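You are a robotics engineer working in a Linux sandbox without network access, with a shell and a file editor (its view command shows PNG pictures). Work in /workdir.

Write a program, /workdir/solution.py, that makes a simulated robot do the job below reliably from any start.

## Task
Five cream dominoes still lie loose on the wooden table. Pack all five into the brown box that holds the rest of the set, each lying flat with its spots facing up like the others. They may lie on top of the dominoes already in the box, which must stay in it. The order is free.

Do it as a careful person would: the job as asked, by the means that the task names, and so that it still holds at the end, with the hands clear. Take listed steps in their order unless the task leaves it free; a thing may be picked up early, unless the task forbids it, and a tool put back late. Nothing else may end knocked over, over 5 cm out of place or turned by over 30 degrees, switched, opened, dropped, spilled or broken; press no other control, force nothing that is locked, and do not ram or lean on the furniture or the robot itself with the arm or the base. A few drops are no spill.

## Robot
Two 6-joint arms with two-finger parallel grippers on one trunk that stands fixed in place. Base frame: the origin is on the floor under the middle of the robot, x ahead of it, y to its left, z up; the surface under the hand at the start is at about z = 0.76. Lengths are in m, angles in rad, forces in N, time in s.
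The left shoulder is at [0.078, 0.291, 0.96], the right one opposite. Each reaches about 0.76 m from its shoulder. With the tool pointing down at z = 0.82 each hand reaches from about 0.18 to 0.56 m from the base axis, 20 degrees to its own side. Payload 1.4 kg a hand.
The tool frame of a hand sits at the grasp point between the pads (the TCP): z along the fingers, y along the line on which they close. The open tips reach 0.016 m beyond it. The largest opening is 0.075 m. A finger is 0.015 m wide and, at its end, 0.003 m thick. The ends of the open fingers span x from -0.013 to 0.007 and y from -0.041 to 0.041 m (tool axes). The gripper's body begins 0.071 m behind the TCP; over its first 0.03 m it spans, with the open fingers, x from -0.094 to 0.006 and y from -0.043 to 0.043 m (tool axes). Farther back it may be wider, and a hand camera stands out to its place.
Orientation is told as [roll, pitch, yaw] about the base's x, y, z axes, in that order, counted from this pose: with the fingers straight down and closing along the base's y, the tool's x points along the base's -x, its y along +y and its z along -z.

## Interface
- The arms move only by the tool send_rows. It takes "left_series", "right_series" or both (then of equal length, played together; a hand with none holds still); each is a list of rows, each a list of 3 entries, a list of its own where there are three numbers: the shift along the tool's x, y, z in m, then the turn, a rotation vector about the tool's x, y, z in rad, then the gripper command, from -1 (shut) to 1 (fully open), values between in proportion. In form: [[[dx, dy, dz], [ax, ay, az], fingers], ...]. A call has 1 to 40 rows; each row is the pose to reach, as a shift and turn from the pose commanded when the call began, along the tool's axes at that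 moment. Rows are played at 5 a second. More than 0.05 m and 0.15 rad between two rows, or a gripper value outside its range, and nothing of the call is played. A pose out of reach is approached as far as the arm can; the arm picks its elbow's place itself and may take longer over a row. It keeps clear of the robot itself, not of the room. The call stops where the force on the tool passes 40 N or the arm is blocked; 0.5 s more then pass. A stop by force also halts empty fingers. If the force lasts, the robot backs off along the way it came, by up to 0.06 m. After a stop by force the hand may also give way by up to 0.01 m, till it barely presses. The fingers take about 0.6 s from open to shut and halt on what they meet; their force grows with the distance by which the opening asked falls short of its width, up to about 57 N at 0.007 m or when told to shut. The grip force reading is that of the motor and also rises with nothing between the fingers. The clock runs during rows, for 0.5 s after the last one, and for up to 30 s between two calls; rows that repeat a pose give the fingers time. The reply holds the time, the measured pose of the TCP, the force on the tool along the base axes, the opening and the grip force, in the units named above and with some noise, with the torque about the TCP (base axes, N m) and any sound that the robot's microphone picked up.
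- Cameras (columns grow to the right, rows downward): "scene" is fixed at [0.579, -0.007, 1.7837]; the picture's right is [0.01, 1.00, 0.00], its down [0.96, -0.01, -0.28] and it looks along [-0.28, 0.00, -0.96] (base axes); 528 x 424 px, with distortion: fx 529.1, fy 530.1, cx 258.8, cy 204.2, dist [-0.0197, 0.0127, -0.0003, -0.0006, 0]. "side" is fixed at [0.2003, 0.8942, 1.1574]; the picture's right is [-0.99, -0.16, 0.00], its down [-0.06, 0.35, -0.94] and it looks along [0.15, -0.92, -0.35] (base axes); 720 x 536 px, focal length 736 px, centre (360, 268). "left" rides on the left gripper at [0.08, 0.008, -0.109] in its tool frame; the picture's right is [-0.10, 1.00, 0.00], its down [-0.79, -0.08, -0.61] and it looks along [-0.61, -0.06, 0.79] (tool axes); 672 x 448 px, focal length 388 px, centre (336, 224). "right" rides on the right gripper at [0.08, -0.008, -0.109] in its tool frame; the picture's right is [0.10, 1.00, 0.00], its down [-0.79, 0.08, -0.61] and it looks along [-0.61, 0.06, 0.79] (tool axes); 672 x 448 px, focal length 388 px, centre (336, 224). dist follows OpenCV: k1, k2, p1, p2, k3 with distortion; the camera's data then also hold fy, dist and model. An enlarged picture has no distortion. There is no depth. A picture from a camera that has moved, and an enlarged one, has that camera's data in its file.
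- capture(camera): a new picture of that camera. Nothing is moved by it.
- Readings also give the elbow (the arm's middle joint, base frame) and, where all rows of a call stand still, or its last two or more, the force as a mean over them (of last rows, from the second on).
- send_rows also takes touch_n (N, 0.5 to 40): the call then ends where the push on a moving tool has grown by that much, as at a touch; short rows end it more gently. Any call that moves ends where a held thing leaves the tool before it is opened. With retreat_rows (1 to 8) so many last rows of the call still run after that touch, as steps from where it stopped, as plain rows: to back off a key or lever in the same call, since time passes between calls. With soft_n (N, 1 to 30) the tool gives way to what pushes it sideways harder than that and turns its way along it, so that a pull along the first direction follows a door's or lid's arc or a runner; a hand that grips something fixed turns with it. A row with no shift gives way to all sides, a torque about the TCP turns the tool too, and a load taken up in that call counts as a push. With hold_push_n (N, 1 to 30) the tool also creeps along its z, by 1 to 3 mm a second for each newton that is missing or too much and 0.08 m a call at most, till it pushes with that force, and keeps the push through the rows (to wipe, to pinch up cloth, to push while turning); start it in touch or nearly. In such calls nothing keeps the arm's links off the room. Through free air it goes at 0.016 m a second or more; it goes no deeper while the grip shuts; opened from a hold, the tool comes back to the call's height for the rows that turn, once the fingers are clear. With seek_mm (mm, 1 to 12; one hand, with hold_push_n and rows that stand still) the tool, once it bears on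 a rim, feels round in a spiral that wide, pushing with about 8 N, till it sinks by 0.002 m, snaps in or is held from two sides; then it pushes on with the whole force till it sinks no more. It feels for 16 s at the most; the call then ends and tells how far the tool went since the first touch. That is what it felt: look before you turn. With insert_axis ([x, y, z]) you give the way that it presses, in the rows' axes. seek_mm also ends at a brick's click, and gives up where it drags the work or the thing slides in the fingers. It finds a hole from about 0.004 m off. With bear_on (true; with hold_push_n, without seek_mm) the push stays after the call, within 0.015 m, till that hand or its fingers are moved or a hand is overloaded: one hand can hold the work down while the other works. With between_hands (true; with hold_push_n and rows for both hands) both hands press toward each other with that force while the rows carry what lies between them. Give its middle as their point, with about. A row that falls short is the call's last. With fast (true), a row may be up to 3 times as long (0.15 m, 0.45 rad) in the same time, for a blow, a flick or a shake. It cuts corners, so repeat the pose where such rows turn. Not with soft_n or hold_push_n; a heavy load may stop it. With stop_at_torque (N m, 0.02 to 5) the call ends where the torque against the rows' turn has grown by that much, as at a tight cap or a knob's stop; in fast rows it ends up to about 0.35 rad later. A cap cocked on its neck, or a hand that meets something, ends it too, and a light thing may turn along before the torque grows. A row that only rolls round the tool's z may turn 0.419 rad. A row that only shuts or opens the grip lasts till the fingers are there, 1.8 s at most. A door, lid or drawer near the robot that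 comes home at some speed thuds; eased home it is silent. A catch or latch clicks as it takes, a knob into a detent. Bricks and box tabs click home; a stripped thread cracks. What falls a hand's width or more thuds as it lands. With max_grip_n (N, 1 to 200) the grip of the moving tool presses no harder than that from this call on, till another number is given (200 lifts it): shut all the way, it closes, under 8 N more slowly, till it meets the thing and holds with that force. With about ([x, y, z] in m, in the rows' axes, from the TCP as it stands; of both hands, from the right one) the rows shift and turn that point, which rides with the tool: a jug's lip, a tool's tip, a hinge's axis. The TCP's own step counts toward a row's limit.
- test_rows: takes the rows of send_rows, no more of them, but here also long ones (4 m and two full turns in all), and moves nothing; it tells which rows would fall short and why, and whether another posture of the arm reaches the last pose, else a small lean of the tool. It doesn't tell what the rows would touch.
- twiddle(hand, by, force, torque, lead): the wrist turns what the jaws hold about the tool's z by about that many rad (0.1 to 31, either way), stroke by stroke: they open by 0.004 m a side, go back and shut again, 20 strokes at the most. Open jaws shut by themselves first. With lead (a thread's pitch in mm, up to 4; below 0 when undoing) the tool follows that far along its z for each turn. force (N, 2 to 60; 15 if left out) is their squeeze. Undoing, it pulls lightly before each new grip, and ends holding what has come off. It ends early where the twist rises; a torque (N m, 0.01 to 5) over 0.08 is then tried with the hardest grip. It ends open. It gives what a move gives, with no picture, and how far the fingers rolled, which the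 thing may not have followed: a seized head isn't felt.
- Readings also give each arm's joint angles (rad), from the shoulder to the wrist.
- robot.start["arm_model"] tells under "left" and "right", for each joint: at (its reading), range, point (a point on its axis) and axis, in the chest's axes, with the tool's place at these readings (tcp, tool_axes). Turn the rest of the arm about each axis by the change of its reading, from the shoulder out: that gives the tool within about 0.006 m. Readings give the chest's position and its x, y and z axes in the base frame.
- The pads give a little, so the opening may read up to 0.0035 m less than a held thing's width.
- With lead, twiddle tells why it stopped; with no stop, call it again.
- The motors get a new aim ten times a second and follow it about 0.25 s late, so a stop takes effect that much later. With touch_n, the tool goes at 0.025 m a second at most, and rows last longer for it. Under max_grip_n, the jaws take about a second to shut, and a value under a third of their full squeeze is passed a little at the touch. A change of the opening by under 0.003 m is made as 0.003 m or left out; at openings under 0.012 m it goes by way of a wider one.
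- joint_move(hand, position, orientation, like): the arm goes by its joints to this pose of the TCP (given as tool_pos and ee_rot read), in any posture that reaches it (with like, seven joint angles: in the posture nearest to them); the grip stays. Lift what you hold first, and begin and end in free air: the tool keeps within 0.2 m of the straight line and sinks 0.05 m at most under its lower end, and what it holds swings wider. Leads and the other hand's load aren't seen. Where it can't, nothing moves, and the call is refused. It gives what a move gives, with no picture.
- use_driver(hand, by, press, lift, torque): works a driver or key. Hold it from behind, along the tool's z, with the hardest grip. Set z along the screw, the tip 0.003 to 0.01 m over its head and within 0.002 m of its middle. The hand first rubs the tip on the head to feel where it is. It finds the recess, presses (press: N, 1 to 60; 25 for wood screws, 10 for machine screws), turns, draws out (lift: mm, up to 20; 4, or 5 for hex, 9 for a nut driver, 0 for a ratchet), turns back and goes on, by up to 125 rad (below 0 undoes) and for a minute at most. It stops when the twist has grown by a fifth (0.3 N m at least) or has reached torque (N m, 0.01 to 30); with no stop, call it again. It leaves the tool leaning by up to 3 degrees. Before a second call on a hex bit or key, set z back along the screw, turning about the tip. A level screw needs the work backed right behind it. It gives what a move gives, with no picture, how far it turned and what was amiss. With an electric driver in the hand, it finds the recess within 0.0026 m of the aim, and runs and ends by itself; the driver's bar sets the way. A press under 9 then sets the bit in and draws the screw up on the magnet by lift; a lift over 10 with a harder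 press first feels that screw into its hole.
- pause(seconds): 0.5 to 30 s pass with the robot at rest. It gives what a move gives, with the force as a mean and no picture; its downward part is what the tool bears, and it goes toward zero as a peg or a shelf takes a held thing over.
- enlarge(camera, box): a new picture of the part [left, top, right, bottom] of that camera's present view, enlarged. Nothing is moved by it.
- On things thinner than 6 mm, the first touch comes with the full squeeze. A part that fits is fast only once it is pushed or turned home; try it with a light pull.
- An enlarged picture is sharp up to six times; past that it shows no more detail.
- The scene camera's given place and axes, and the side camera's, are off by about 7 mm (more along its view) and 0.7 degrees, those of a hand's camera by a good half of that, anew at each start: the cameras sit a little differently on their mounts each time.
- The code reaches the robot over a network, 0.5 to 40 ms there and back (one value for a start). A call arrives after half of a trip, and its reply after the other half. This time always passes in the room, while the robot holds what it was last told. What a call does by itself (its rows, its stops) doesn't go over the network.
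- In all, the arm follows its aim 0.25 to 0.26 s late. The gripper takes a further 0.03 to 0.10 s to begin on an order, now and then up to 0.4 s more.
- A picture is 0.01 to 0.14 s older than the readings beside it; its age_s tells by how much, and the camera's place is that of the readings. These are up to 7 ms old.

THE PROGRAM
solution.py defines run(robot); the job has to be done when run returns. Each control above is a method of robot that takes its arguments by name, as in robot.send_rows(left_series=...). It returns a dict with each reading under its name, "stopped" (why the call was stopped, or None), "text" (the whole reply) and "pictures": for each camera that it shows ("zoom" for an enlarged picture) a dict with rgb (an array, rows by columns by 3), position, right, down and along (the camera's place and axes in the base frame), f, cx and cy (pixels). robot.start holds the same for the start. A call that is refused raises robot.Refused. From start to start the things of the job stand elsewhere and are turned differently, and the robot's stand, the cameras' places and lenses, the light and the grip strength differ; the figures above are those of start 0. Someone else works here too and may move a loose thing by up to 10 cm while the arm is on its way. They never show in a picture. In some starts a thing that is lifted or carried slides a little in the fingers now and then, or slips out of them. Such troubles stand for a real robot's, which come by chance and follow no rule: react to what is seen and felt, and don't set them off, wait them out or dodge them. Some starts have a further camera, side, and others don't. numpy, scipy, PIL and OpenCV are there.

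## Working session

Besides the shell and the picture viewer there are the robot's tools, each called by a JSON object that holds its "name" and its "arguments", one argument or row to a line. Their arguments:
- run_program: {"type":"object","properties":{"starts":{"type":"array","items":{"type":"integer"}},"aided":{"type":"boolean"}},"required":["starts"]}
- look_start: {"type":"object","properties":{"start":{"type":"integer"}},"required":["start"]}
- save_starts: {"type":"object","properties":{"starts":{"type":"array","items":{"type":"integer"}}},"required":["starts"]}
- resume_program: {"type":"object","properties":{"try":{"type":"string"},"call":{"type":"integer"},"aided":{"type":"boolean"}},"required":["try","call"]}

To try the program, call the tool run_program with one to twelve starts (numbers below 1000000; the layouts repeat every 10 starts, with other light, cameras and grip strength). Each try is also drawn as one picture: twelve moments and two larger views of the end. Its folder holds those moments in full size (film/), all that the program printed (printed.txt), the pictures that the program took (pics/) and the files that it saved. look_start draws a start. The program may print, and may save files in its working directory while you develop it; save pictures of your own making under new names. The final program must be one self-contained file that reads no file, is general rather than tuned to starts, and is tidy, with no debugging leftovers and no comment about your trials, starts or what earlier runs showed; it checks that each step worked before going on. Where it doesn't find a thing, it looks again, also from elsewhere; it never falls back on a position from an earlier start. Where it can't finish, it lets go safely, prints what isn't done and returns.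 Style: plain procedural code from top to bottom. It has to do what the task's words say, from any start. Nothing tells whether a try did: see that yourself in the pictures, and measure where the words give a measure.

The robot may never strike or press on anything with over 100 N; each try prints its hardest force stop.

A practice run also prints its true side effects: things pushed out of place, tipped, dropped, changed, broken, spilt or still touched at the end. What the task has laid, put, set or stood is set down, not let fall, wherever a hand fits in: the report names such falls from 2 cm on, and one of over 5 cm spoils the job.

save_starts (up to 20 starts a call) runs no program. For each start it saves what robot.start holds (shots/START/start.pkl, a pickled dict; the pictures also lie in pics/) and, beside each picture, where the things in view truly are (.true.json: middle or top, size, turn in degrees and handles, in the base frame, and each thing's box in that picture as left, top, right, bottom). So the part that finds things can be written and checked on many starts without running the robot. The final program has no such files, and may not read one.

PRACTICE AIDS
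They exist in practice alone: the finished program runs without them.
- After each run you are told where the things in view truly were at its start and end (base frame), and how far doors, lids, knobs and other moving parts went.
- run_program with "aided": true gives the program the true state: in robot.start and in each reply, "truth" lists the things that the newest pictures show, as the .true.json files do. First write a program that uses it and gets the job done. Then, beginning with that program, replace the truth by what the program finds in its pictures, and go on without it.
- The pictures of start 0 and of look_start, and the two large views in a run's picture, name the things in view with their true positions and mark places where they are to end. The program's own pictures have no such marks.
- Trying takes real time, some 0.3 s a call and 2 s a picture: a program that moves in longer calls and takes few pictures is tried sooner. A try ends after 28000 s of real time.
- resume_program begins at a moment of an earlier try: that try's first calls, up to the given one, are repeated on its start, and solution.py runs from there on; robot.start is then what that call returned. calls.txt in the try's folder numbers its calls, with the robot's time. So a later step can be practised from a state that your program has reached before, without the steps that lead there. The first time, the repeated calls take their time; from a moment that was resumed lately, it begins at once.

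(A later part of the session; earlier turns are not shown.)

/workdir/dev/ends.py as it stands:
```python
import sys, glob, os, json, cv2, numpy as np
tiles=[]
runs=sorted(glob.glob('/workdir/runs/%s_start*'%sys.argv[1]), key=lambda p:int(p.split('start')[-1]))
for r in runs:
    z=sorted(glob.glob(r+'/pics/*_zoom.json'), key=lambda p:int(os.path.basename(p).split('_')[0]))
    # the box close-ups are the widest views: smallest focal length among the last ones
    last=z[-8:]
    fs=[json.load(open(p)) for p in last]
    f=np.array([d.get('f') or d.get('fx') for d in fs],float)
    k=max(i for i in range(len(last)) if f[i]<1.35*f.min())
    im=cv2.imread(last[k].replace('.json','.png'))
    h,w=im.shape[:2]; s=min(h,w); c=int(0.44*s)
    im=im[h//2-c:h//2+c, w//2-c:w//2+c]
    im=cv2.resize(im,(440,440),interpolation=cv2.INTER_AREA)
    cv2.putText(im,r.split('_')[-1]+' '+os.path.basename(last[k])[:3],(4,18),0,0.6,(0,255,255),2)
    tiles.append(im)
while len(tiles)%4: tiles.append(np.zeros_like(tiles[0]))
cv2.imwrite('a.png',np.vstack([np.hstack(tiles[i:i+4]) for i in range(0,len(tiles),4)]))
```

View /workdir/dev/a.png

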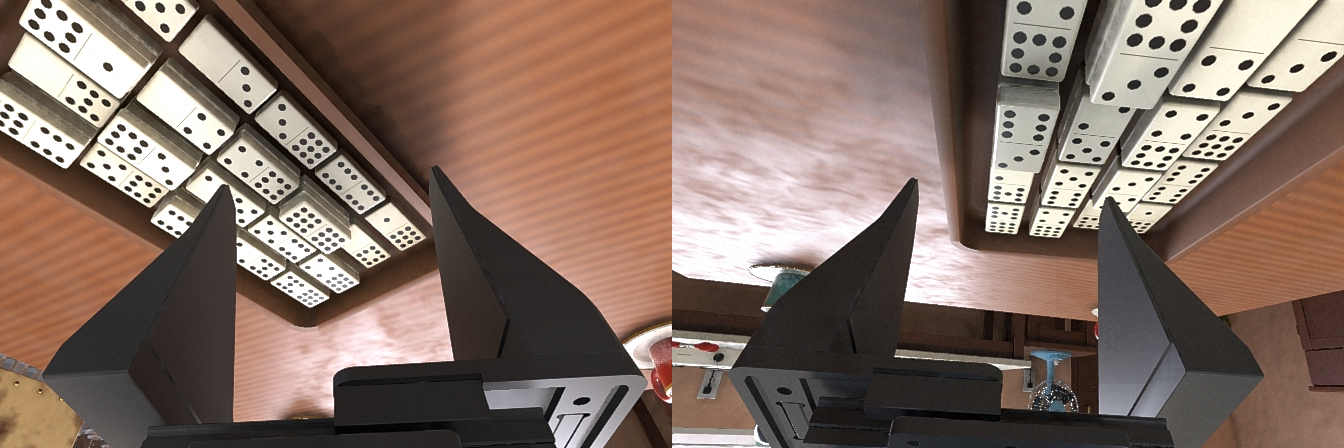

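{"name": "run_program", "arguments": {
  "starts": [48210,731,260942,5513,917264,33385,604126,12007,88858,450219,777773,309934]
}}

```text
start 48210: the program ran to its end; ended at 327 s after 197 calls; force stops 0; side effects: none; picture: runs/033_start48210/film.png
truly, at the start (base frame, m): double nine domino middle [0.292, -0.307, 0.765], turned -77.0 degrees; domino box top [0.369, 0.031, 0.764], turned -80.0 degrees; nine six domino middle [0.521, -0.163, 0.765], turned -122.0 degrees; six three domino middle [0.536, 0.132, 0.765], turned 149.0 degrees; eight three domino middle [0.413, 0.37, 0.765], turned -47.0 degrees; eight one domino middle [0.351, 0.235, 0.765], turned 89.0 degrees; nine seven domino middle [0.337, -0.084, 0.779], turned -80.0 degrees; nine four domino middle [0.371, -0.079, 0.779], turned -80.0 degrees; double seven domino middle [0.337, -0.084, 0.769], turned -80.0 degrees; seven two domino middle [0.328, -0.031, 0.779], turned -80.0 degrees; eight six domino middle [0.37, -0.079, 0.769], turned -80.0 degrees; six five domino middle [0.362, -0.025, 0.779], turned -80.0 degrees; nine eight domino middle [0.328, -0.03, 0.769], turned -80.0 degrees; nine five domino middle [0.361, -0.025, 0.769], turned -80.0 degrees; eight blank domino middle [0.404, -0.072, 0.769], turned -80.0 degrees; double three domino middle [0.395, -0.019, 0.779], turned -80.0 degrees
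truly, at the end (base frame, m): double nine domino middle [0.386, 0.034, 0.789], turned 100.0 degrees; domino box top [0.369, 0.031, 0.764], turned -80.0 degrees; nine six domino middle [0.368, -0.077, 0.789], turned -80.0 degrees; six three domino middle [0.342, 0.082, 0.789], turned 100.0 degrees; eight three domino middle [0.366, 0.141, 0.789], turned -80.0 degrees; eight one domino middle [0.3, 0.128, 0.789], turned 100.0 degrees
Setback: the domino has gone
All five dominoes are packed.

start 731: the program ran to its end; ended at 311 s after 188 calls; force stops 0; side effects: none; picture: runs/033_start731/film.png
truly, at the start (base frame, m): double nine domino middle [0.286, -0.291, 0.765], turned 75.0 degrees; domino box top [0.348, 0.048, 0.764], turned 41.0 degrees; nine six domino middle [0.413, -0.304, 0.765], turned 108.0 degrees; six three domino middle [0.6, -0.02, 0.765], turned 161.0 degrees; eight three domino middle [0.41, 0.404, 0.765], turned -59.0 degrees; eight one domino middle [0.331, 0.393, 0.765], turned 144.0 degrees; seven six domino middle [0.301, -0.061, 0.779], turned 41.0 degrees; eight five domino middle [0.341, -0.026, 0.779], turned 41.0 degrees; seven blank domino middle [0.278, -0.035, 0.779], turned 41.0 degrees; nine two domino middle [0.3, -0.061, 0.769], turned 41.0 degrees; four three domino middle [0.318, -0.001, 0.779], turned 41.0 degrees; double four domino middle [0.341, -0.026, 0.769], turned 41.0 degrees; four two domino middle [0.278, -0.036, 0.769], turned 41.0 degrees; eight two domino middle [0.318, -0.001, 0.769], turned 41.0 degrees; double five domino middle [0.256, -0.011, 0.779], turned 41.0 degrees; six one domino middle [0.382, 0.009, 0.779], turned 41.0 degrees
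truly, at the end (base frame, m): double nine domino middle [0.277, -0.034, 0.789], turned 41.0 degrees; domino box top [0.348, 0.048, 0.764], turned 41.0 degrees; nine six domino middle [0.296, 0.027, 0.789], turned -139.0 degrees; six three domino middle [0.359, 0.036, 0.789], turned -139.0 degrees; eight three domino middle [0.377, 0.097, 0.789], turned 41.0 degrees; eight one domino middle [0.441, 0.109, 0.789], turned -138.0 degrees
All five dominoes are packed.

start 260942: the program ran to its end; ended at 301 s after 208 calls; force stops 0; side effects: none; picture: runs/033_start260942/film.png
truly, at the start (base frame, m): double nine domino middle [0.321, -0.281, 0.765], turned 63.0 degrees; domino box top [0.404, 0.083, 0.764], turned -88.0 degrees; nine six domino middle [0.582, -0.114, 0.765], turned -51.0 degrees; six three domino middle [0.573, 0.089, 0.765], turned -125.0 degrees; eight three domino middle [0.504, 0.277, 0.765], turned -40.0 degrees; eight one domino middle [0.314, 0.431, 0.765], turned -23.0 degrees; nine seven domino middle [0.357, -0.027, 0.779], turned -88.0 degrees; double seven domino middle [0.357, -0.026, 0.769], turned -88.0 degrees; nine four domino middle [0.391, -0.026, 0.779], turned -88.0 degrees; eight six domino middle [0.391, -0.026, 0.769], turned -88.0 degrees; seven two domino middle [0.355, 0.027, 0.779], turned -88.0 degrees; nine eight domino middle [0.355, 0.028, 0.769], turned -88.0 degrees; eight blank domino middle [0.425, -0.024, 0.769], turned -88.0 degrees; six five domino middle [0.389, 0.029, 0.779], turned -88.0 degrees; nine five domino middle [0.389, 0.029, 0.769], turned -88.0 degrees; seven six domino middle [0.349, 0.189, 0.779], turned -88.0 degrees
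truly, at the end (base frame, m): double nine domino middle [0.39, -0.025, 0.789], turned 92.0 degrees; domino box top [0.404, 0.083, 0.764], turned -88.0 degrees; nine six domino middle [0.355, 0.027, 0.789], turned -88.0 degrees; six three domino middle [0.383, 0.137, 0.789], turned -88.0 degrees; eight three domino middle [0.423, 0.087, 0.789], turned -88.0 degrees; eight one domino middle [0.418, 0.193, 0.789], turned -89.0 degrees; seven six domino middle [0.349, 0.189, 0.779], turned -88.0 degrees; nine two domino middle [0.349, 0.189, 0.769], turned -88.0 degrees; seven blank domino middle [0.384, 0.19, 0.779], turned -88.0 degrees; four two domino middle [0.383, 0.19, 0.769], turned -88.0 degrees
All five dominoes are packed.

start 5513: the program ran to its end; ended at 299 s after 187 calls; force stops 0; side effects: none; picture: runs/033_start5513/film.png
truly, at the start (base frame, m): double nine domino middle [0.383, -0.364, 0.765], turned 163.0 degrees; domino box top [0.404, -0.019, 0.764], turned -51.0 degrees; nine six domino middle [0.476, -0.345, 0.765], turned -17.0 degrees; six three domino middle [0.656, -0.008, 0.765], turned -8.0 degrees; eight three domino middle [0.374, 0.312, 0.765], turned 92.0 degrees; eight one domino middle [0.289, 0.297, 0.765], turned 8.0 degrees; double five domino middle [0.349, 0.075, 0.779], turned -51.0 degrees; seven blank domino middle [0.323, 0.054, 0.779], turned -51.0 degrees; double one domino middle [0.349, 0.076, 0.769], turned -51.0 degrees; five one domino middle [0.375, 0.097, 0.769], turned -51.0 degrees; four two domino middle [0.323, 0.054, 0.769], turned -51.0 degrees; seven six domino middle [0.296, 0.032, 0.779], turned -51.0 degrees; nine seven domino middle [0.433, -0.135, 0.779],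 turned -51.0 degrees; seven two domino middle [0.398, -0.094, 0.779], turned -51.0 degrees; nine two domino middle [0.297, 0.033, 0.769], turned -51.0 degrees; double seven domino middle [0.432, -0.135, 0.769], turned -51.0 degrees
truly, at the end (base frame, m): double nine domino middle [0.457, -0.114, 0.789], turned 129.0 degrees; domino box top [0.404, -0.019, 0.764], turned -51.0 degrees; nine six domino middle [0.418, -0.008, 0.789], turned -51.0 degrees; six three domino middle [0.399, -0.097, 0.789], turned -51.0 degrees; eight three domino middle [0.355, 0.013, 0.789], turned -51.0 degrees; eight one domino middle [0.347, 0.076, 0.789], turned -51.0 degrees
All five dominoes are packed.

start 917264: the program ran to its end; ended at 287 s after 191 calls; force stops 0; side effects: none; picture: runs/033_start917264/film.png
truly, at the start (base frame, m): double nine domino middle [0.417, -0.194, 0.765], turned -116.0 degrees; domino box top [0.415, 0.048, 0.764], turned 57.0 degrees; nine six domino middle [0.563, -0.281, 0.765], turned 25.0 degrees; six three domino middle [0.65, -0.131, 0.765], turned 174.0 degrees; eight three domino middle [0.453, 0.317, 0.765], turned 119.0 degrees; eight one domino middle [0.352, 0.371, 0.765], turned -113.0 degrees; nine three domino middle [0.372, 0.076, 0.769], turned 57.0 degrees; double six domino middle [0.401, 0.121, 0.769], turned 57.0 degrees; eight four domino middle [0.401, 0.057, 0.779], turned 57.0 degrees; three blank domino middle [0.343, 0.031, 0.769], turned 57.0 degrees; double three domino middle [0.43, 0.102, 0.779], turned 57.0 degrees; two one domino middle [0.401, 0.057, 0.769], turned 57.0 degrees; four blank domino middle [0.372, 0.012, 0.779], turned 57.0 degrees; five three domino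 middle [0.43, 0.102, 0.769], turned 57.0 degrees; five four domino middle [0.372, 0.012, 0.769], turned 57.0 degrees; nine one domino middle [0.43, 0.167, 0.769], turned 57.0 degrees
truly, at the end (base frame, m): double nine domino middle [0.342, -0.033, 0.789], turned -123.0 degrees; domino box top [0.415, 0.048, 0.764], turned 57.0 degrees; nine six domino middle [0.399, -0.007, 0.789], turned 57.0 degrees; six three domino middle [0.486, 0.067, 0.789], turned -122.0 degrees; eight three domino middle [0.4, 0.058, 0.789], turned 57.0 degrees; eight one domino middle [0.486, 0.131, 0.789], turned -123.0 degrees
All five dominoes are packed.

start 33385: the program ran to its end; ended at 380 s after 269 calls; force stops 0; side effects: none; picture: runs/033_start33385/film.png
truly, at the start (base frame, m): double nine domino middle [0.28, -0.122, 0.765], turned -124.0 degrees; domino box top [0.41, 0.077, 0.764], turned -89.0 degrees; nine six domino middle [0.555, -0.192, 0.765], turned 91.0 degrees; six three domino middle [0.563, 0.115, 0.765], turned -150.0 degrees; eight three domino middle [0.33, 0.392, 0.765], turned -17.0 degrees; eight one domino middle [0.338, 0.292, 0.765], turned 98.0 degrees; nine seven domino middle [0.36, -0.032, 0.779], turned -89.0 degrees; nine four domino middle [0.395, -0.032, 0.779], turned -89.0 degrees; double seven domino middle [0.36, -0.031, 0.769], turned -89.0 degrees; eight six domino middle [0.394, -0.032, 0.769], turned -89.0 degrees; seven two domino middle [0.359, 0.022, 0.779], turned -89.0 degrees; seven blank domino middle [0.392, 0.184, 0.779], turned -89.0 degrees; seven six domino middle [0.357, 0.184, 0.779], turned -89.0 degrees; double five domino middle [0.425, 0.185, 0.779], turned -89.0 degrees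; four two domino middle [0.391, 0.184, 0.769], turned -89.0 degrees; nine two domino middle [0.358, 0.184, 0.769], turned -89.0 degrees
truly, at the end (base frame, m): double nine domino middle [0.395, -0.031, 0.789], turned -89.0 degrees; domino box top [0.41, 0.077, 0.764], turned -89.0 degrees; nine six domino middle [0.392, 0.078, 0.789], turned 91.0 degrees; six three domino middle [0.394, 0.185, 0.789], turned 91.0 degrees; eight three domino middle [0.427, 0.024, 0.789], turned -89.0 degrees; eight one domino middle [0.426, 0.133, 0.789], turned 91.0 degrees
Setback: the domino has gone
All five dominoes are packed.

start 604126: the program ran to its end; ended at 408 s after 218 calls; force stops 0; side effects: none; picture: runs/033_start604126/film.png
truly, at the start (base frame, m): double nine domino middle [0.272, -0.285, 0.765], turned -104.0 degrees; domino box top [0.432, -0.024, 0.764], turned 73.0 degrees; nine six domino middle [0.438, -0.285, 0.765], turned 158.0 degrees; six three domino middle [0.598, -0.09, 0.765], turned 7.0 degrees; eight three domino middle [0.49, 0.248, 0.765], turned 10.0 degrees; eight one domino middle [0.269, 0.323, 0.765], turned 11.0 degrees; double five domino middle [0.385, -0.122, 0.779], turned 73.0 degrees; five one domino middle [0.351, -0.112, 0.769], turned 73.0 degrees; double one domino middle [0.384, -0.122, 0.769], turned 73.0 degrees; seven blank domino middle [0.416, -0.132, 0.779], turned 73.0 degrees; four blank domino middle [0.4, -0.071, 0.779], turned 73.0 degrees; three blank domino middle [0.367, -0.06, 0.769], turned 73.0 degrees; four two domino middle [0.417, -0.132, 0.769], turned 73.0 degrees; five four domino middle [0.4, -0.071, 0.769], turned 73.0 degrees; seven six domino middle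 [0.45, -0.142, 0.779], turned 73.0 degrees; four three domino middle [0.433, -0.081, 0.779], turned 73.0 degrees
truly, at the end (base frame, m): double nine domino middle [0.417, -0.129, 0.789], turned -107.0 degrees; domino box top [0.432, -0.024, 0.764], turned 73.0 degrees; nine six domino middle [0.401, -0.069, 0.789], turned -107.0 degrees; six three domino middle [0.447, -0.026, 0.789], turned 73.0 degrees; eight three domino middle [0.432, 0.032, 0.789], turned -107.0 degrees; eight one domino middle [0.48, 0.077, 0.789], turned -107.0 degrees
All five dominoes are packed.

start 12007: the program ran to its end; ended at 284 s after 182 calls; force stops 0; side effects: none; picture: runs/033_start12007/film.png
truly, at the start (base frame, m): double nine domino middle [0.289, -0.164, 0.765], turned -3.0 degrees; domino box top [0.351, 0.069, 0.764], turned -148.0 degrees; nine six domino middle [0.496, -0.177, 0.765], turned 54.0 degrees; six three domino middle [0.593, 0.097, 0.765], turned 131.0 degrees; eight three domino middle [0.367, 0.274, 0.765], turned -2.0 degrees; eight one domino middle [0.384, 0.366, 0.765], turned 155.0 degrees; nine one domino middle [0.286, -0.032, 0.769], turned -148.0 degrees; double six domino middle [0.332, -0.003, 0.769], turned -148.0 degrees; double three domino middle [0.314, 0.026, 0.779], turned -148.0 degrees; eight blank domino middle [0.269, -0.003, 0.769], turned -148.0 degrees; five three domino middle [0.314, 0.026, 0.769], turned -148.0 degrees; nine four domino middle [0.25, 0.026, 0.779], turned -148.0 degrees; nine three domino middle [0.378, 0.026, 0.769], turned -148.0 degrees; eight five domino middle [0.37, 0.141, 0.779], turned -148.0 degrees; six five domino middle [0.296, 0.055, 0.779], turned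 -148.0 degrees; eight four domino middle [0.36, 0.055, 0.779], turned -148.0 degrees
truly, at the end (base frame, m): double nine domino middle [0.314, 0.025, 0.789], turned 32.0 degrees; domino box top [0.351, 0.069, 0.764], turned -148.0 degrees; nine six domino middle [0.277, 0.082, 0.789], turned 32.0 degrees; six three domino middle [0.434, 0.139, 0.789], turned -148.0 degrees; eight three domino middle [0.25, 0.025, 0.789], turned 32.0 degrees; eight one domino middle [0.404, 0.083, 0.789], turned -148.0 degrees
All five dominoes are packed.

start 88858: the program ran to its end; ended at 312 s after 200 calls; force stops 0; side effects: none; picture: runs/033_start88858/film.png
truly, at the start (base frame, m): double nine domino middle [0.314, -0.221, 0.765], turned -28.0 degrees; domino box top [0.547, 0.048, 0.764], turned 14.0 degrees; nine six domino middle [0.398, -0.294, 0.765], turned -164.0 degrees; six three domino middle [0.568, -0.142, 0.765], turned 169.0 degrees; eight three domino middle [0.478, 0.363, 0.765], turned 102.0 degrees; eight one domino middle [0.322, 0.254, 0.765], turned 124.0 degrees; five one domino middle [0.43, 0.072, 0.769], turned 14.0 degrees; double five domino middle [0.438, 0.039, 0.779], turned 14.0 degrees; double one domino middle [0.438, 0.039, 0.769], turned 14.0 degrees; seven six domino middle [0.454, -0.027, 0.779], turned 14.0 degrees; three blank domino middle [0.483, 0.085, 0.769], turned 14.0 degrees; seven blank domino middle [0.446, 0.007, 0.779], turned 14.0 degrees; nine two domino middle [0.454, -0.027, 0.769], turned 14.0 degrees; four two domino middle [0.446, 0.006, 0.769], turned 14.0 degrees; four blank domino middle [0.49, 0.051, 0.779], turned 14.0 degrees; five four domino middle [0.491,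 0.052, 0.769], turned 14.0 degrees
truly, at the end (base frame, m): double nine domino middle [0.56, -0.003, 0.789], turned 13.0 degrees; domino box top [0.547, 0.048, 0.764], turned 14.0 degrees; nine six domino middle [0.456, -0.027, 0.789], turned -166.0 degrees; six three domino middle [0.499, 0.018, 0.789], turned -167.0 degrees; eight three domino middle [0.543, 0.064, 0.789], turned -167.0 degrees; eight one domino middle [0.439, 0.039, 0.789], turned -166.0 degrees
All five dominoes are packed.

start 450219: the program ran to its end; ended at 404 s after 234 calls; force stops 0; side effects: none; picture: runs/033_start450219/film.png
truly, at the start (base frame, m): double nine domino middle [0.336, -0.395, 0.765], turned 156.0 degrees; domino box top [0.386, 0.016, 0.764], turned 11.0 degrees; nine six domino middle [0.328, -0.303, 0.765], turned 6.0 degrees; six three domino middle [0.532, -0.18, 0.765], turned -67.0 degrees; eight three domino middle [0.519, 0.2, 0.765], turned -136.0 degrees; eight one domino middle [0.24, 0.226, 0.765], turned -122.0 degrees; double five domino middle [0.277, 0.011, 0.779], turned 11.0 degrees; five one domino middle [0.27, 0.045, 0.769], turned 11.0 degrees; four blank domino middle [0.33, 0.022, 0.779], turned 11.0 degrees; double one domino middle [0.277, 0.012, 0.769], turned 11.0 degrees; seven blank domino middle [0.284, -0.022, 0.779], turned 11.0 degrees; three blank domino middle [0.323, 0.056, 0.769], turned 11.0 degrees; five four domino middle [0.33, 0.022, 0.769], turned 11.0 degrees; four three domino middle [0.336, -0.012, 0.779], turned 11.0 degrees; four two domino middle [0.284, -0.022, 0.769], turned 11.0 degrees; seven six domino middle [0.291, -0.055, 0.779], turned 11.0 degrees
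truly, at the end (base frame, m): double nine domino middle [0.328, 0.024, 0.789], turned -168.0 degrees; domino box top [0.386, 0.016, 0.764], turned 11.0 degrees; nine six domino middle [0.391, -0.001, 0.789], turned 11.0 degrees; six three domino middle [0.342, -0.046, 0.789], turned 11.0 degrees; eight three domino middle [0.436, 0.044, 0.789], turned -169.0 degrees; eight one domino middle [0.284, -0.022, 0.789], turned -169.0 degrees
All five dominoes are packed.

start 777773: the program ran to its end; ended at 295 s after 199 calls; force stops 0; side effects: none; picture: runs/033_start777773/film.png
truly, at the start (base frame, m): double nine domino middle [0.383, -0.364, 0.765], turned 163.0 degrees; domino box top [0.404, -0.019, 0.764], turned -51.0 degrees; nine six domino middle [0.476, -0.345, 0.765], turned -17.0 degrees; six three domino middle [0.656, -0.008, 0.765], turned -8.0 degrees; eight three domino middle [0.374, 0.312, 0.765], turned 92.0 degrees; eight one domino middle [0.289, 0.297, 0.765], turned 8.0 degrees; double five domino middle [0.349, 0.075, 0.779], turned -51.0 degrees; seven blank domino middle [0.323, 0.054, 0.779], turned -51.0 degrees; double one domino middle [0.349, 0.076, 0.769], turned -51.0 degrees; seven six domino middle [0.296, 0.032, 0.779], turned -51.0 degrees; four two domino middle [0.323, 0.054, 0.769], turned -51.0 degrees; five one domino middle [0.375, 0.097, 0.769], turned -51.0 degrees; nine two domino middle [0.297, 0.033, 0.769], turned -51.0 degrees; four blank domino middle [0.383, 0.034, 0.779], turned -51.0 degrees; four three domino middle [0.356, 0.012, 0.779], turned -51.0 degrees; nine seven domino middle [0.433, -0.135, 0.779], turned -51.0 degrees
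truly, at the end (base frame, m): double nine domino middle [0.459, -0.112, 0.789], turned 129.0 degrees; domino box top [0.404, -0.019, 0.764], turned -51.0 degrees; nine six domino middle [0.391, -0.029, 0.789], turned -51.0 degrees; six three domino middle [0.447, -0.047, 0.789], turned -49.0 degrees; eight three domino middle [0.382, 0.034, 0.789], turned 129.0 degrees; eight one domino middle [0.323, 0.054, 0.789], turned -51.0 degrees
All five dominoes are packed.

start 309934: the program ran to its end; ended at 307 s after 197 calls; force stops 0; side effects: none; picture: runs/033_start309934/film.png
truly, at the start (base frame, m): double nine domino middle [0.417, -0.194, 0.765], turned -116.0 degrees; domino box top [0.415, 0.048, 0.764], turned 57.0 degrees; nine six domino middle [0.563, -0.281, 0.765], turned 25.0 degrees; six three domino middle [0.65, -0.131, 0.765], turned 174.0 degrees; eight three domino middle [0.453, 0.317, 0.765], turned 119.0 degrees; eight one domino middle [0.352, 0.371, 0.765], turned -113.0 degrees; nine three domino middle [0.372, 0.076, 0.769], turned 57.0 degrees; double six domino middle [0.401, 0.121, 0.769], turned 57.0 degrees; eight four domino middle [0.401, 0.057, 0.779], turned 57.0 degrees; three blank domino middle [0.343, 0.031, 0.769], turned 57.0 degrees; double three domino middle [0.43, 0.102, 0.779], turned 57.0 degrees; two one domino middle [0.401, 0.057, 0.769], turned 57.0 degrees; four blank domino middle [0.372, 0.012, 0.779], turned 57.0 degrees; five three domino middle [0.43, 0.102, 0.769], turned 57.0 degrees; nine one domino middle [0.43, 0.167, 0.769], turned 57.0 degrees; five four domino middle [0.372, 0.012, 0.769], turned 57.0 degrees
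truly, at the end (base frame, m): double nine domino middle [0.401, -0.007, 0.789], turned -123.0 degrees; domino box top [0.415, 0.048, 0.764], turned 57.0 degrees; nine six domino middle [0.401, -0.073, 0.789], turned 57.0 degrees; six three domino middle [0.487, 0.13, 0.789], turned -123.0 degrees; eight three domino middle [0.4, 0.057, 0.789], turned 57.0 degrees; eight one domino middle [0.342, -0.035, 0.789], turned 57.0 degrees
All five dominoes are packed.
```

```bash
cd /workdir/dev && python3 ends.py 033; cd ../runs; for r in 033_start33385 033_start450219 033_start917264; do echo $r; awk '{print $4}' $r/calls.txt | sort | uniq -c | tr '\n' ' '; echo; done; cmp 033_start731/solution.py ../solution.py && cmp 032_start75/solution.py ../solution.py && echo same file; grep -l Setback 03[23]_*/printed.txt | wc -l; cat 03[23]_*/printed.txt | sort | uniq -c
```

```text
033_start33385
     57 capture      69 enlarge      13 joint_move     130 send_rows 
033_start450219
     64 capture      29 enlarge      16 joint_move     125 send_rows 
033_start917264
     51 capture      32 enlarge       9 joint_move      99 send_rows 
same file
7
     24 All five dominoes are packed.
      7 Setback: the domino has gone
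```

View /workdir/dev/a.png

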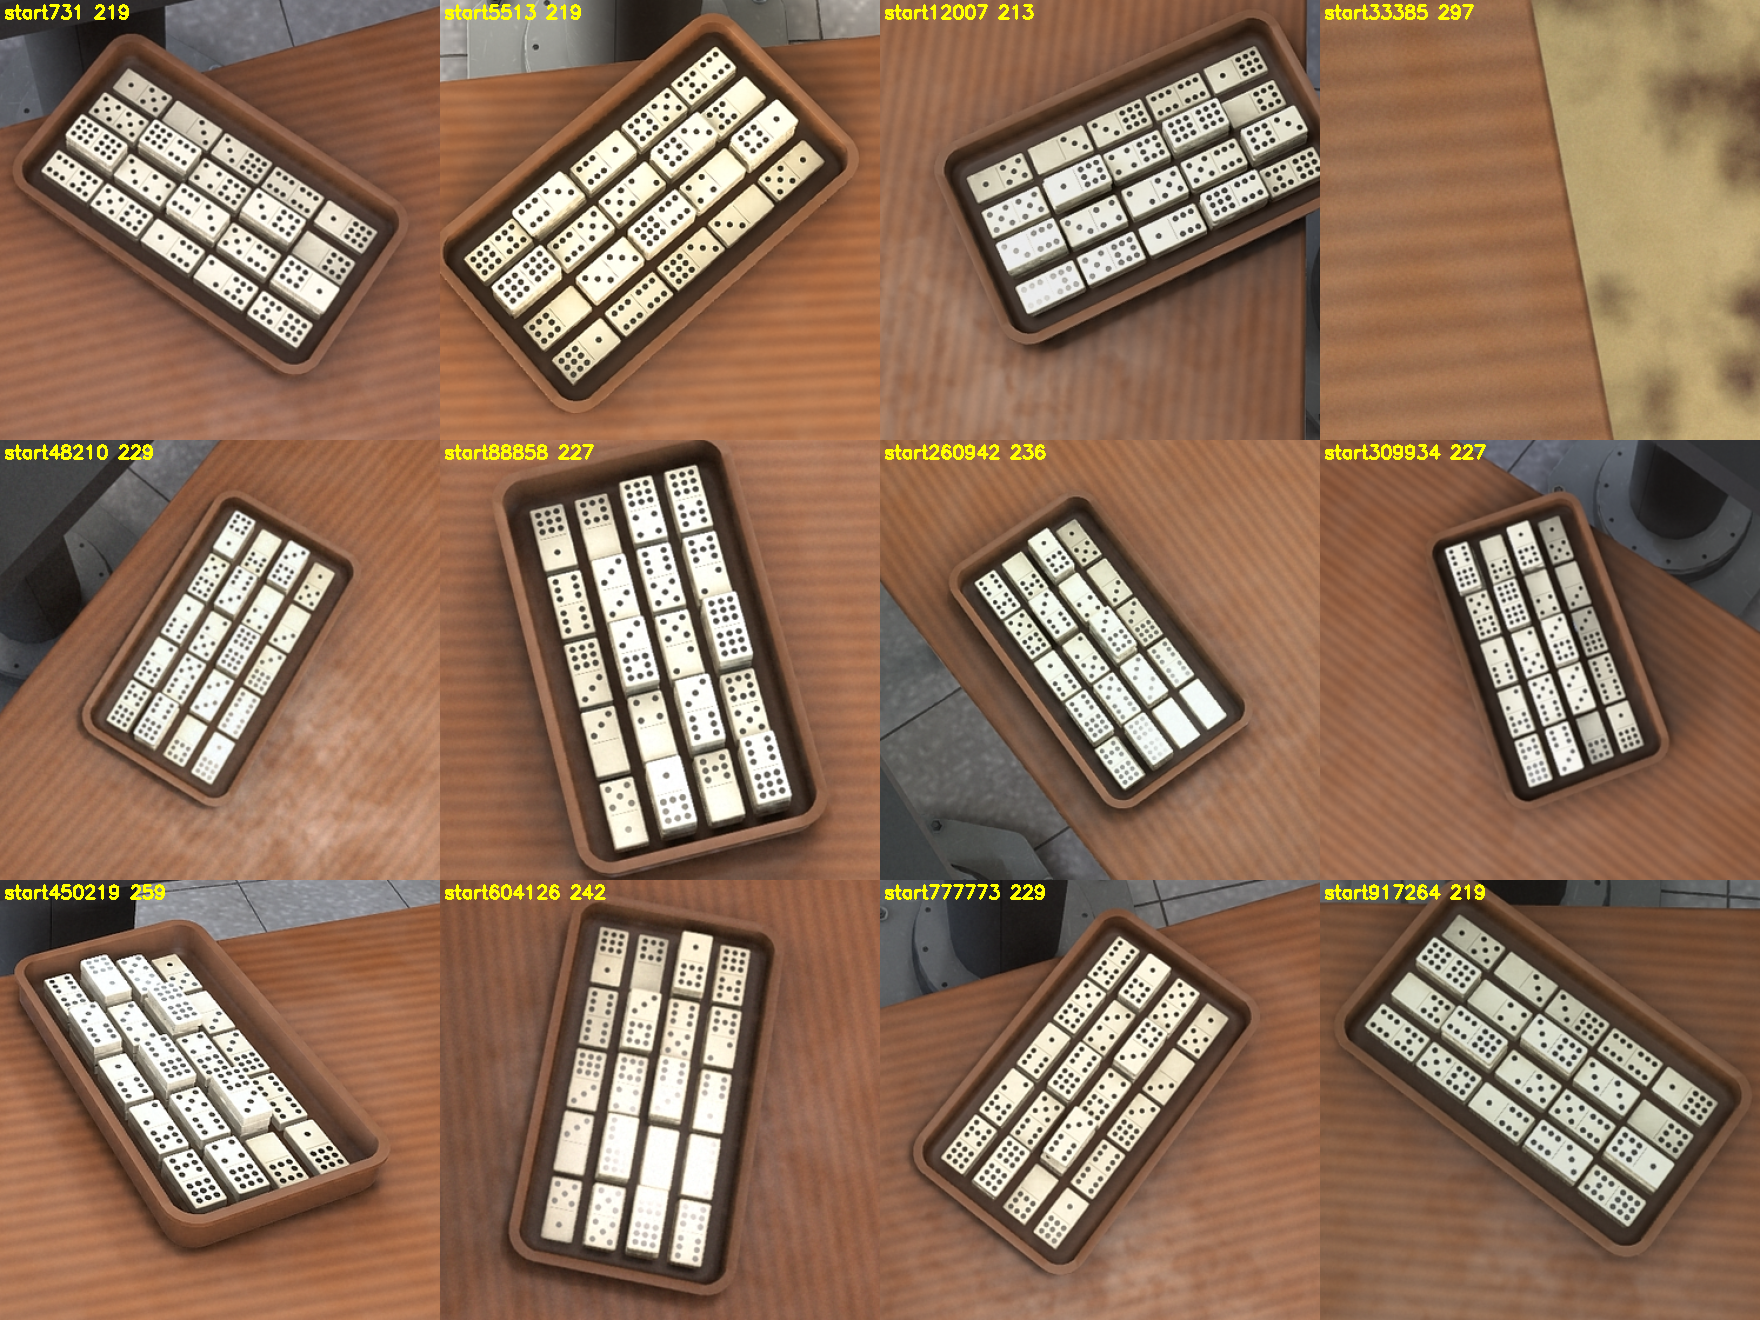

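View /workdir/runs/033_start33385/film.png

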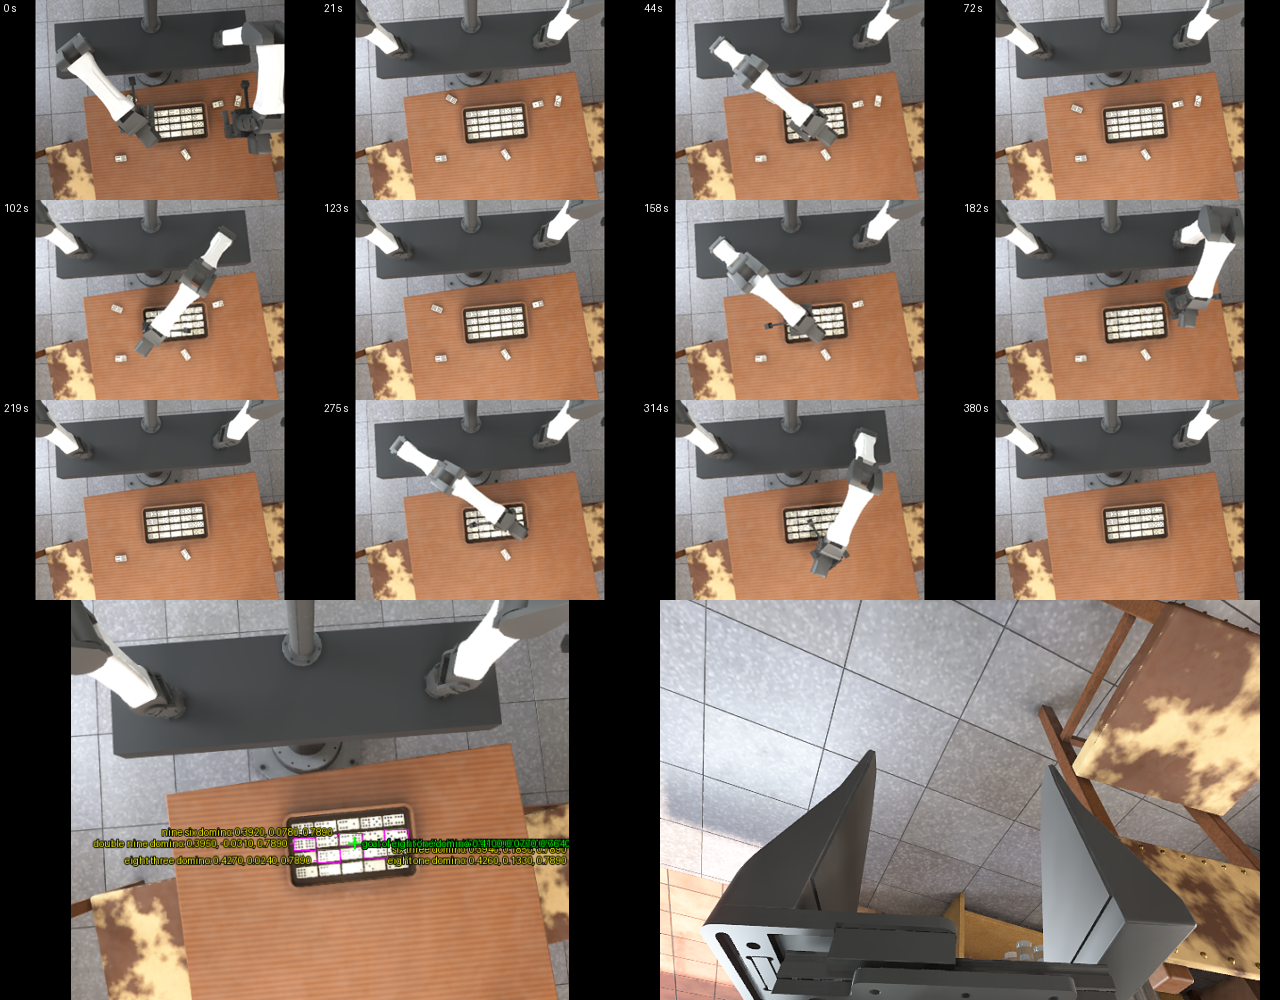

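```bash
cd /workdir/dev && cat > fin.py <<'EOF'
import glob, os, json, cv2, numpy as np
def num(p): return int(os.path.basename(p).split('_')[0])
def fit(im,w,h,t):
    im=cv2.resize(im,(w,h),interpolation=cv2.INTER_AREA); cv2.putText(im,t,(4,18),0,0.55,(0,255,255),2); return im
top=[]
r='/workdir/runs/033_start33385/pics/'
s=max(glob.glob(r+'*_scene.png'),key=num); z=sorted([p for p in glob.glob(r+'*_zoom.png') if num(p)>num(s)],key=num)[0]
top.append(fit(cv2.imread(z),440,380,'33385 '+os.path.basename(z)))
for st,w in ((604126,660),(260942,660)):
    r='/workdir/runs/033_start%d/pics/'%st
    p=max(glob.glob(r+'*_left.png')+glob.glob(r+'*_right.png'),key=num)
    top.append(fit(cv2.imread(p),w,380,'%d %s'%(st,os.path.basename(p))))
# the setback round: the pair of successive scene pictures in which a domino shows at a new place
rows=[]
for pr in sorted(glob.glob('/workdir/runs/03[23]_*/printed.txt')):
    if 'gone' not in open(pr).read(): continue
    d=os.path.dirname(pr); ss=sorted(glob.glob(d+'/pics/*_scene.png'),key=num)[1:]
    best=None
    for a,b in zip(ss,ss[1:]):
        A,B=cv2.imread(a).astype(float),cv2.imread(b).astype(float)
        red=lambda I:(I[...,2]-I[...,1])/(I[...,2]+I[...,1]+1)
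        new=((B[...,1]-A[...,1]>45)&(red(A)>0.09)&(red(B)<0.06)&(B[...,1]>150)).astype(np.uint8)
        n,l,stt,c=cv2.connectedComponentsWithStats(cv2.morphologyEx(new,cv2.MORPH_CLOSE,np.ones((5,5))))
        if n>1:
            k=1+stt[1:,4].argmax()
            if best is None or stt[k,4]>best[0]: best=(stt[k,4],a,b,c[k])
    _,a,b,c=best; x,y=int(c[0]),int(c[1])
    crop=lambda p:cv2.copyMakeBorder(cv2.imread(p),90,90,90,90,0)[y:y+180,x:x+180]
    rows.append(np.vstack([fit(crop(p),251,251,d.split('start')[-1]+' '+str(num(p))) for p in (a,b)]))
low=np.hstack(rows); low=cv2.copyMakeBorder(low,0,0,0,1760-low.shape[1],0)
cv2.imwrite('a.png',np.vstack([np.hstack(top),low]))
EOF
python3 fin.py
```

```text
(no output)
```

View /workdir/dev/a.png

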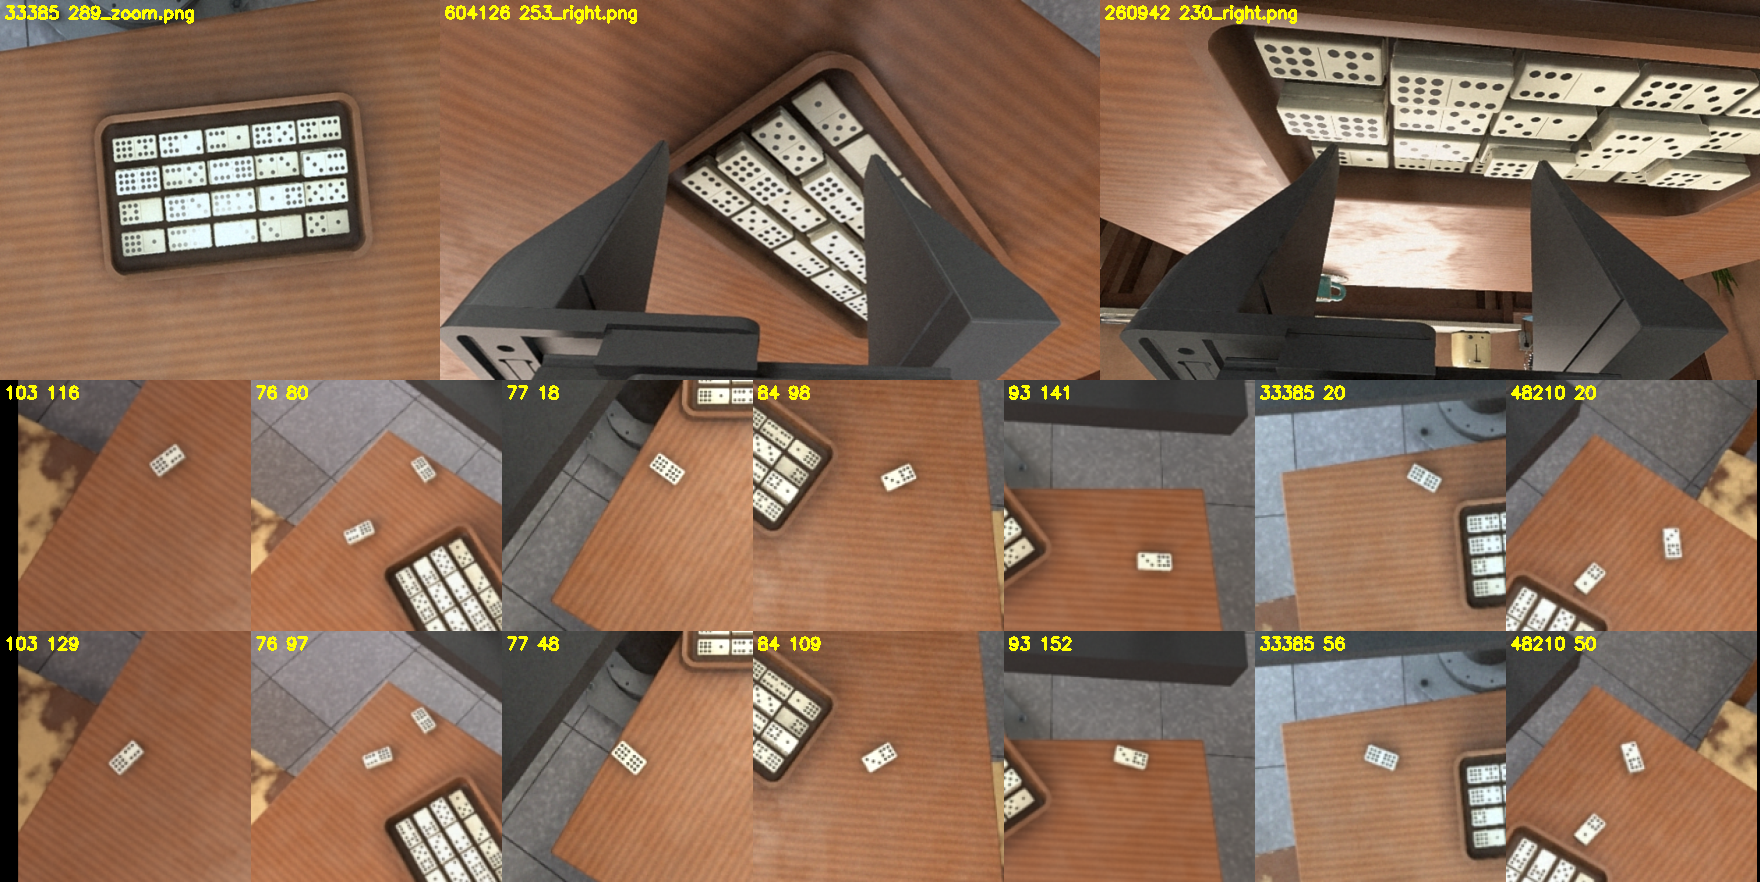

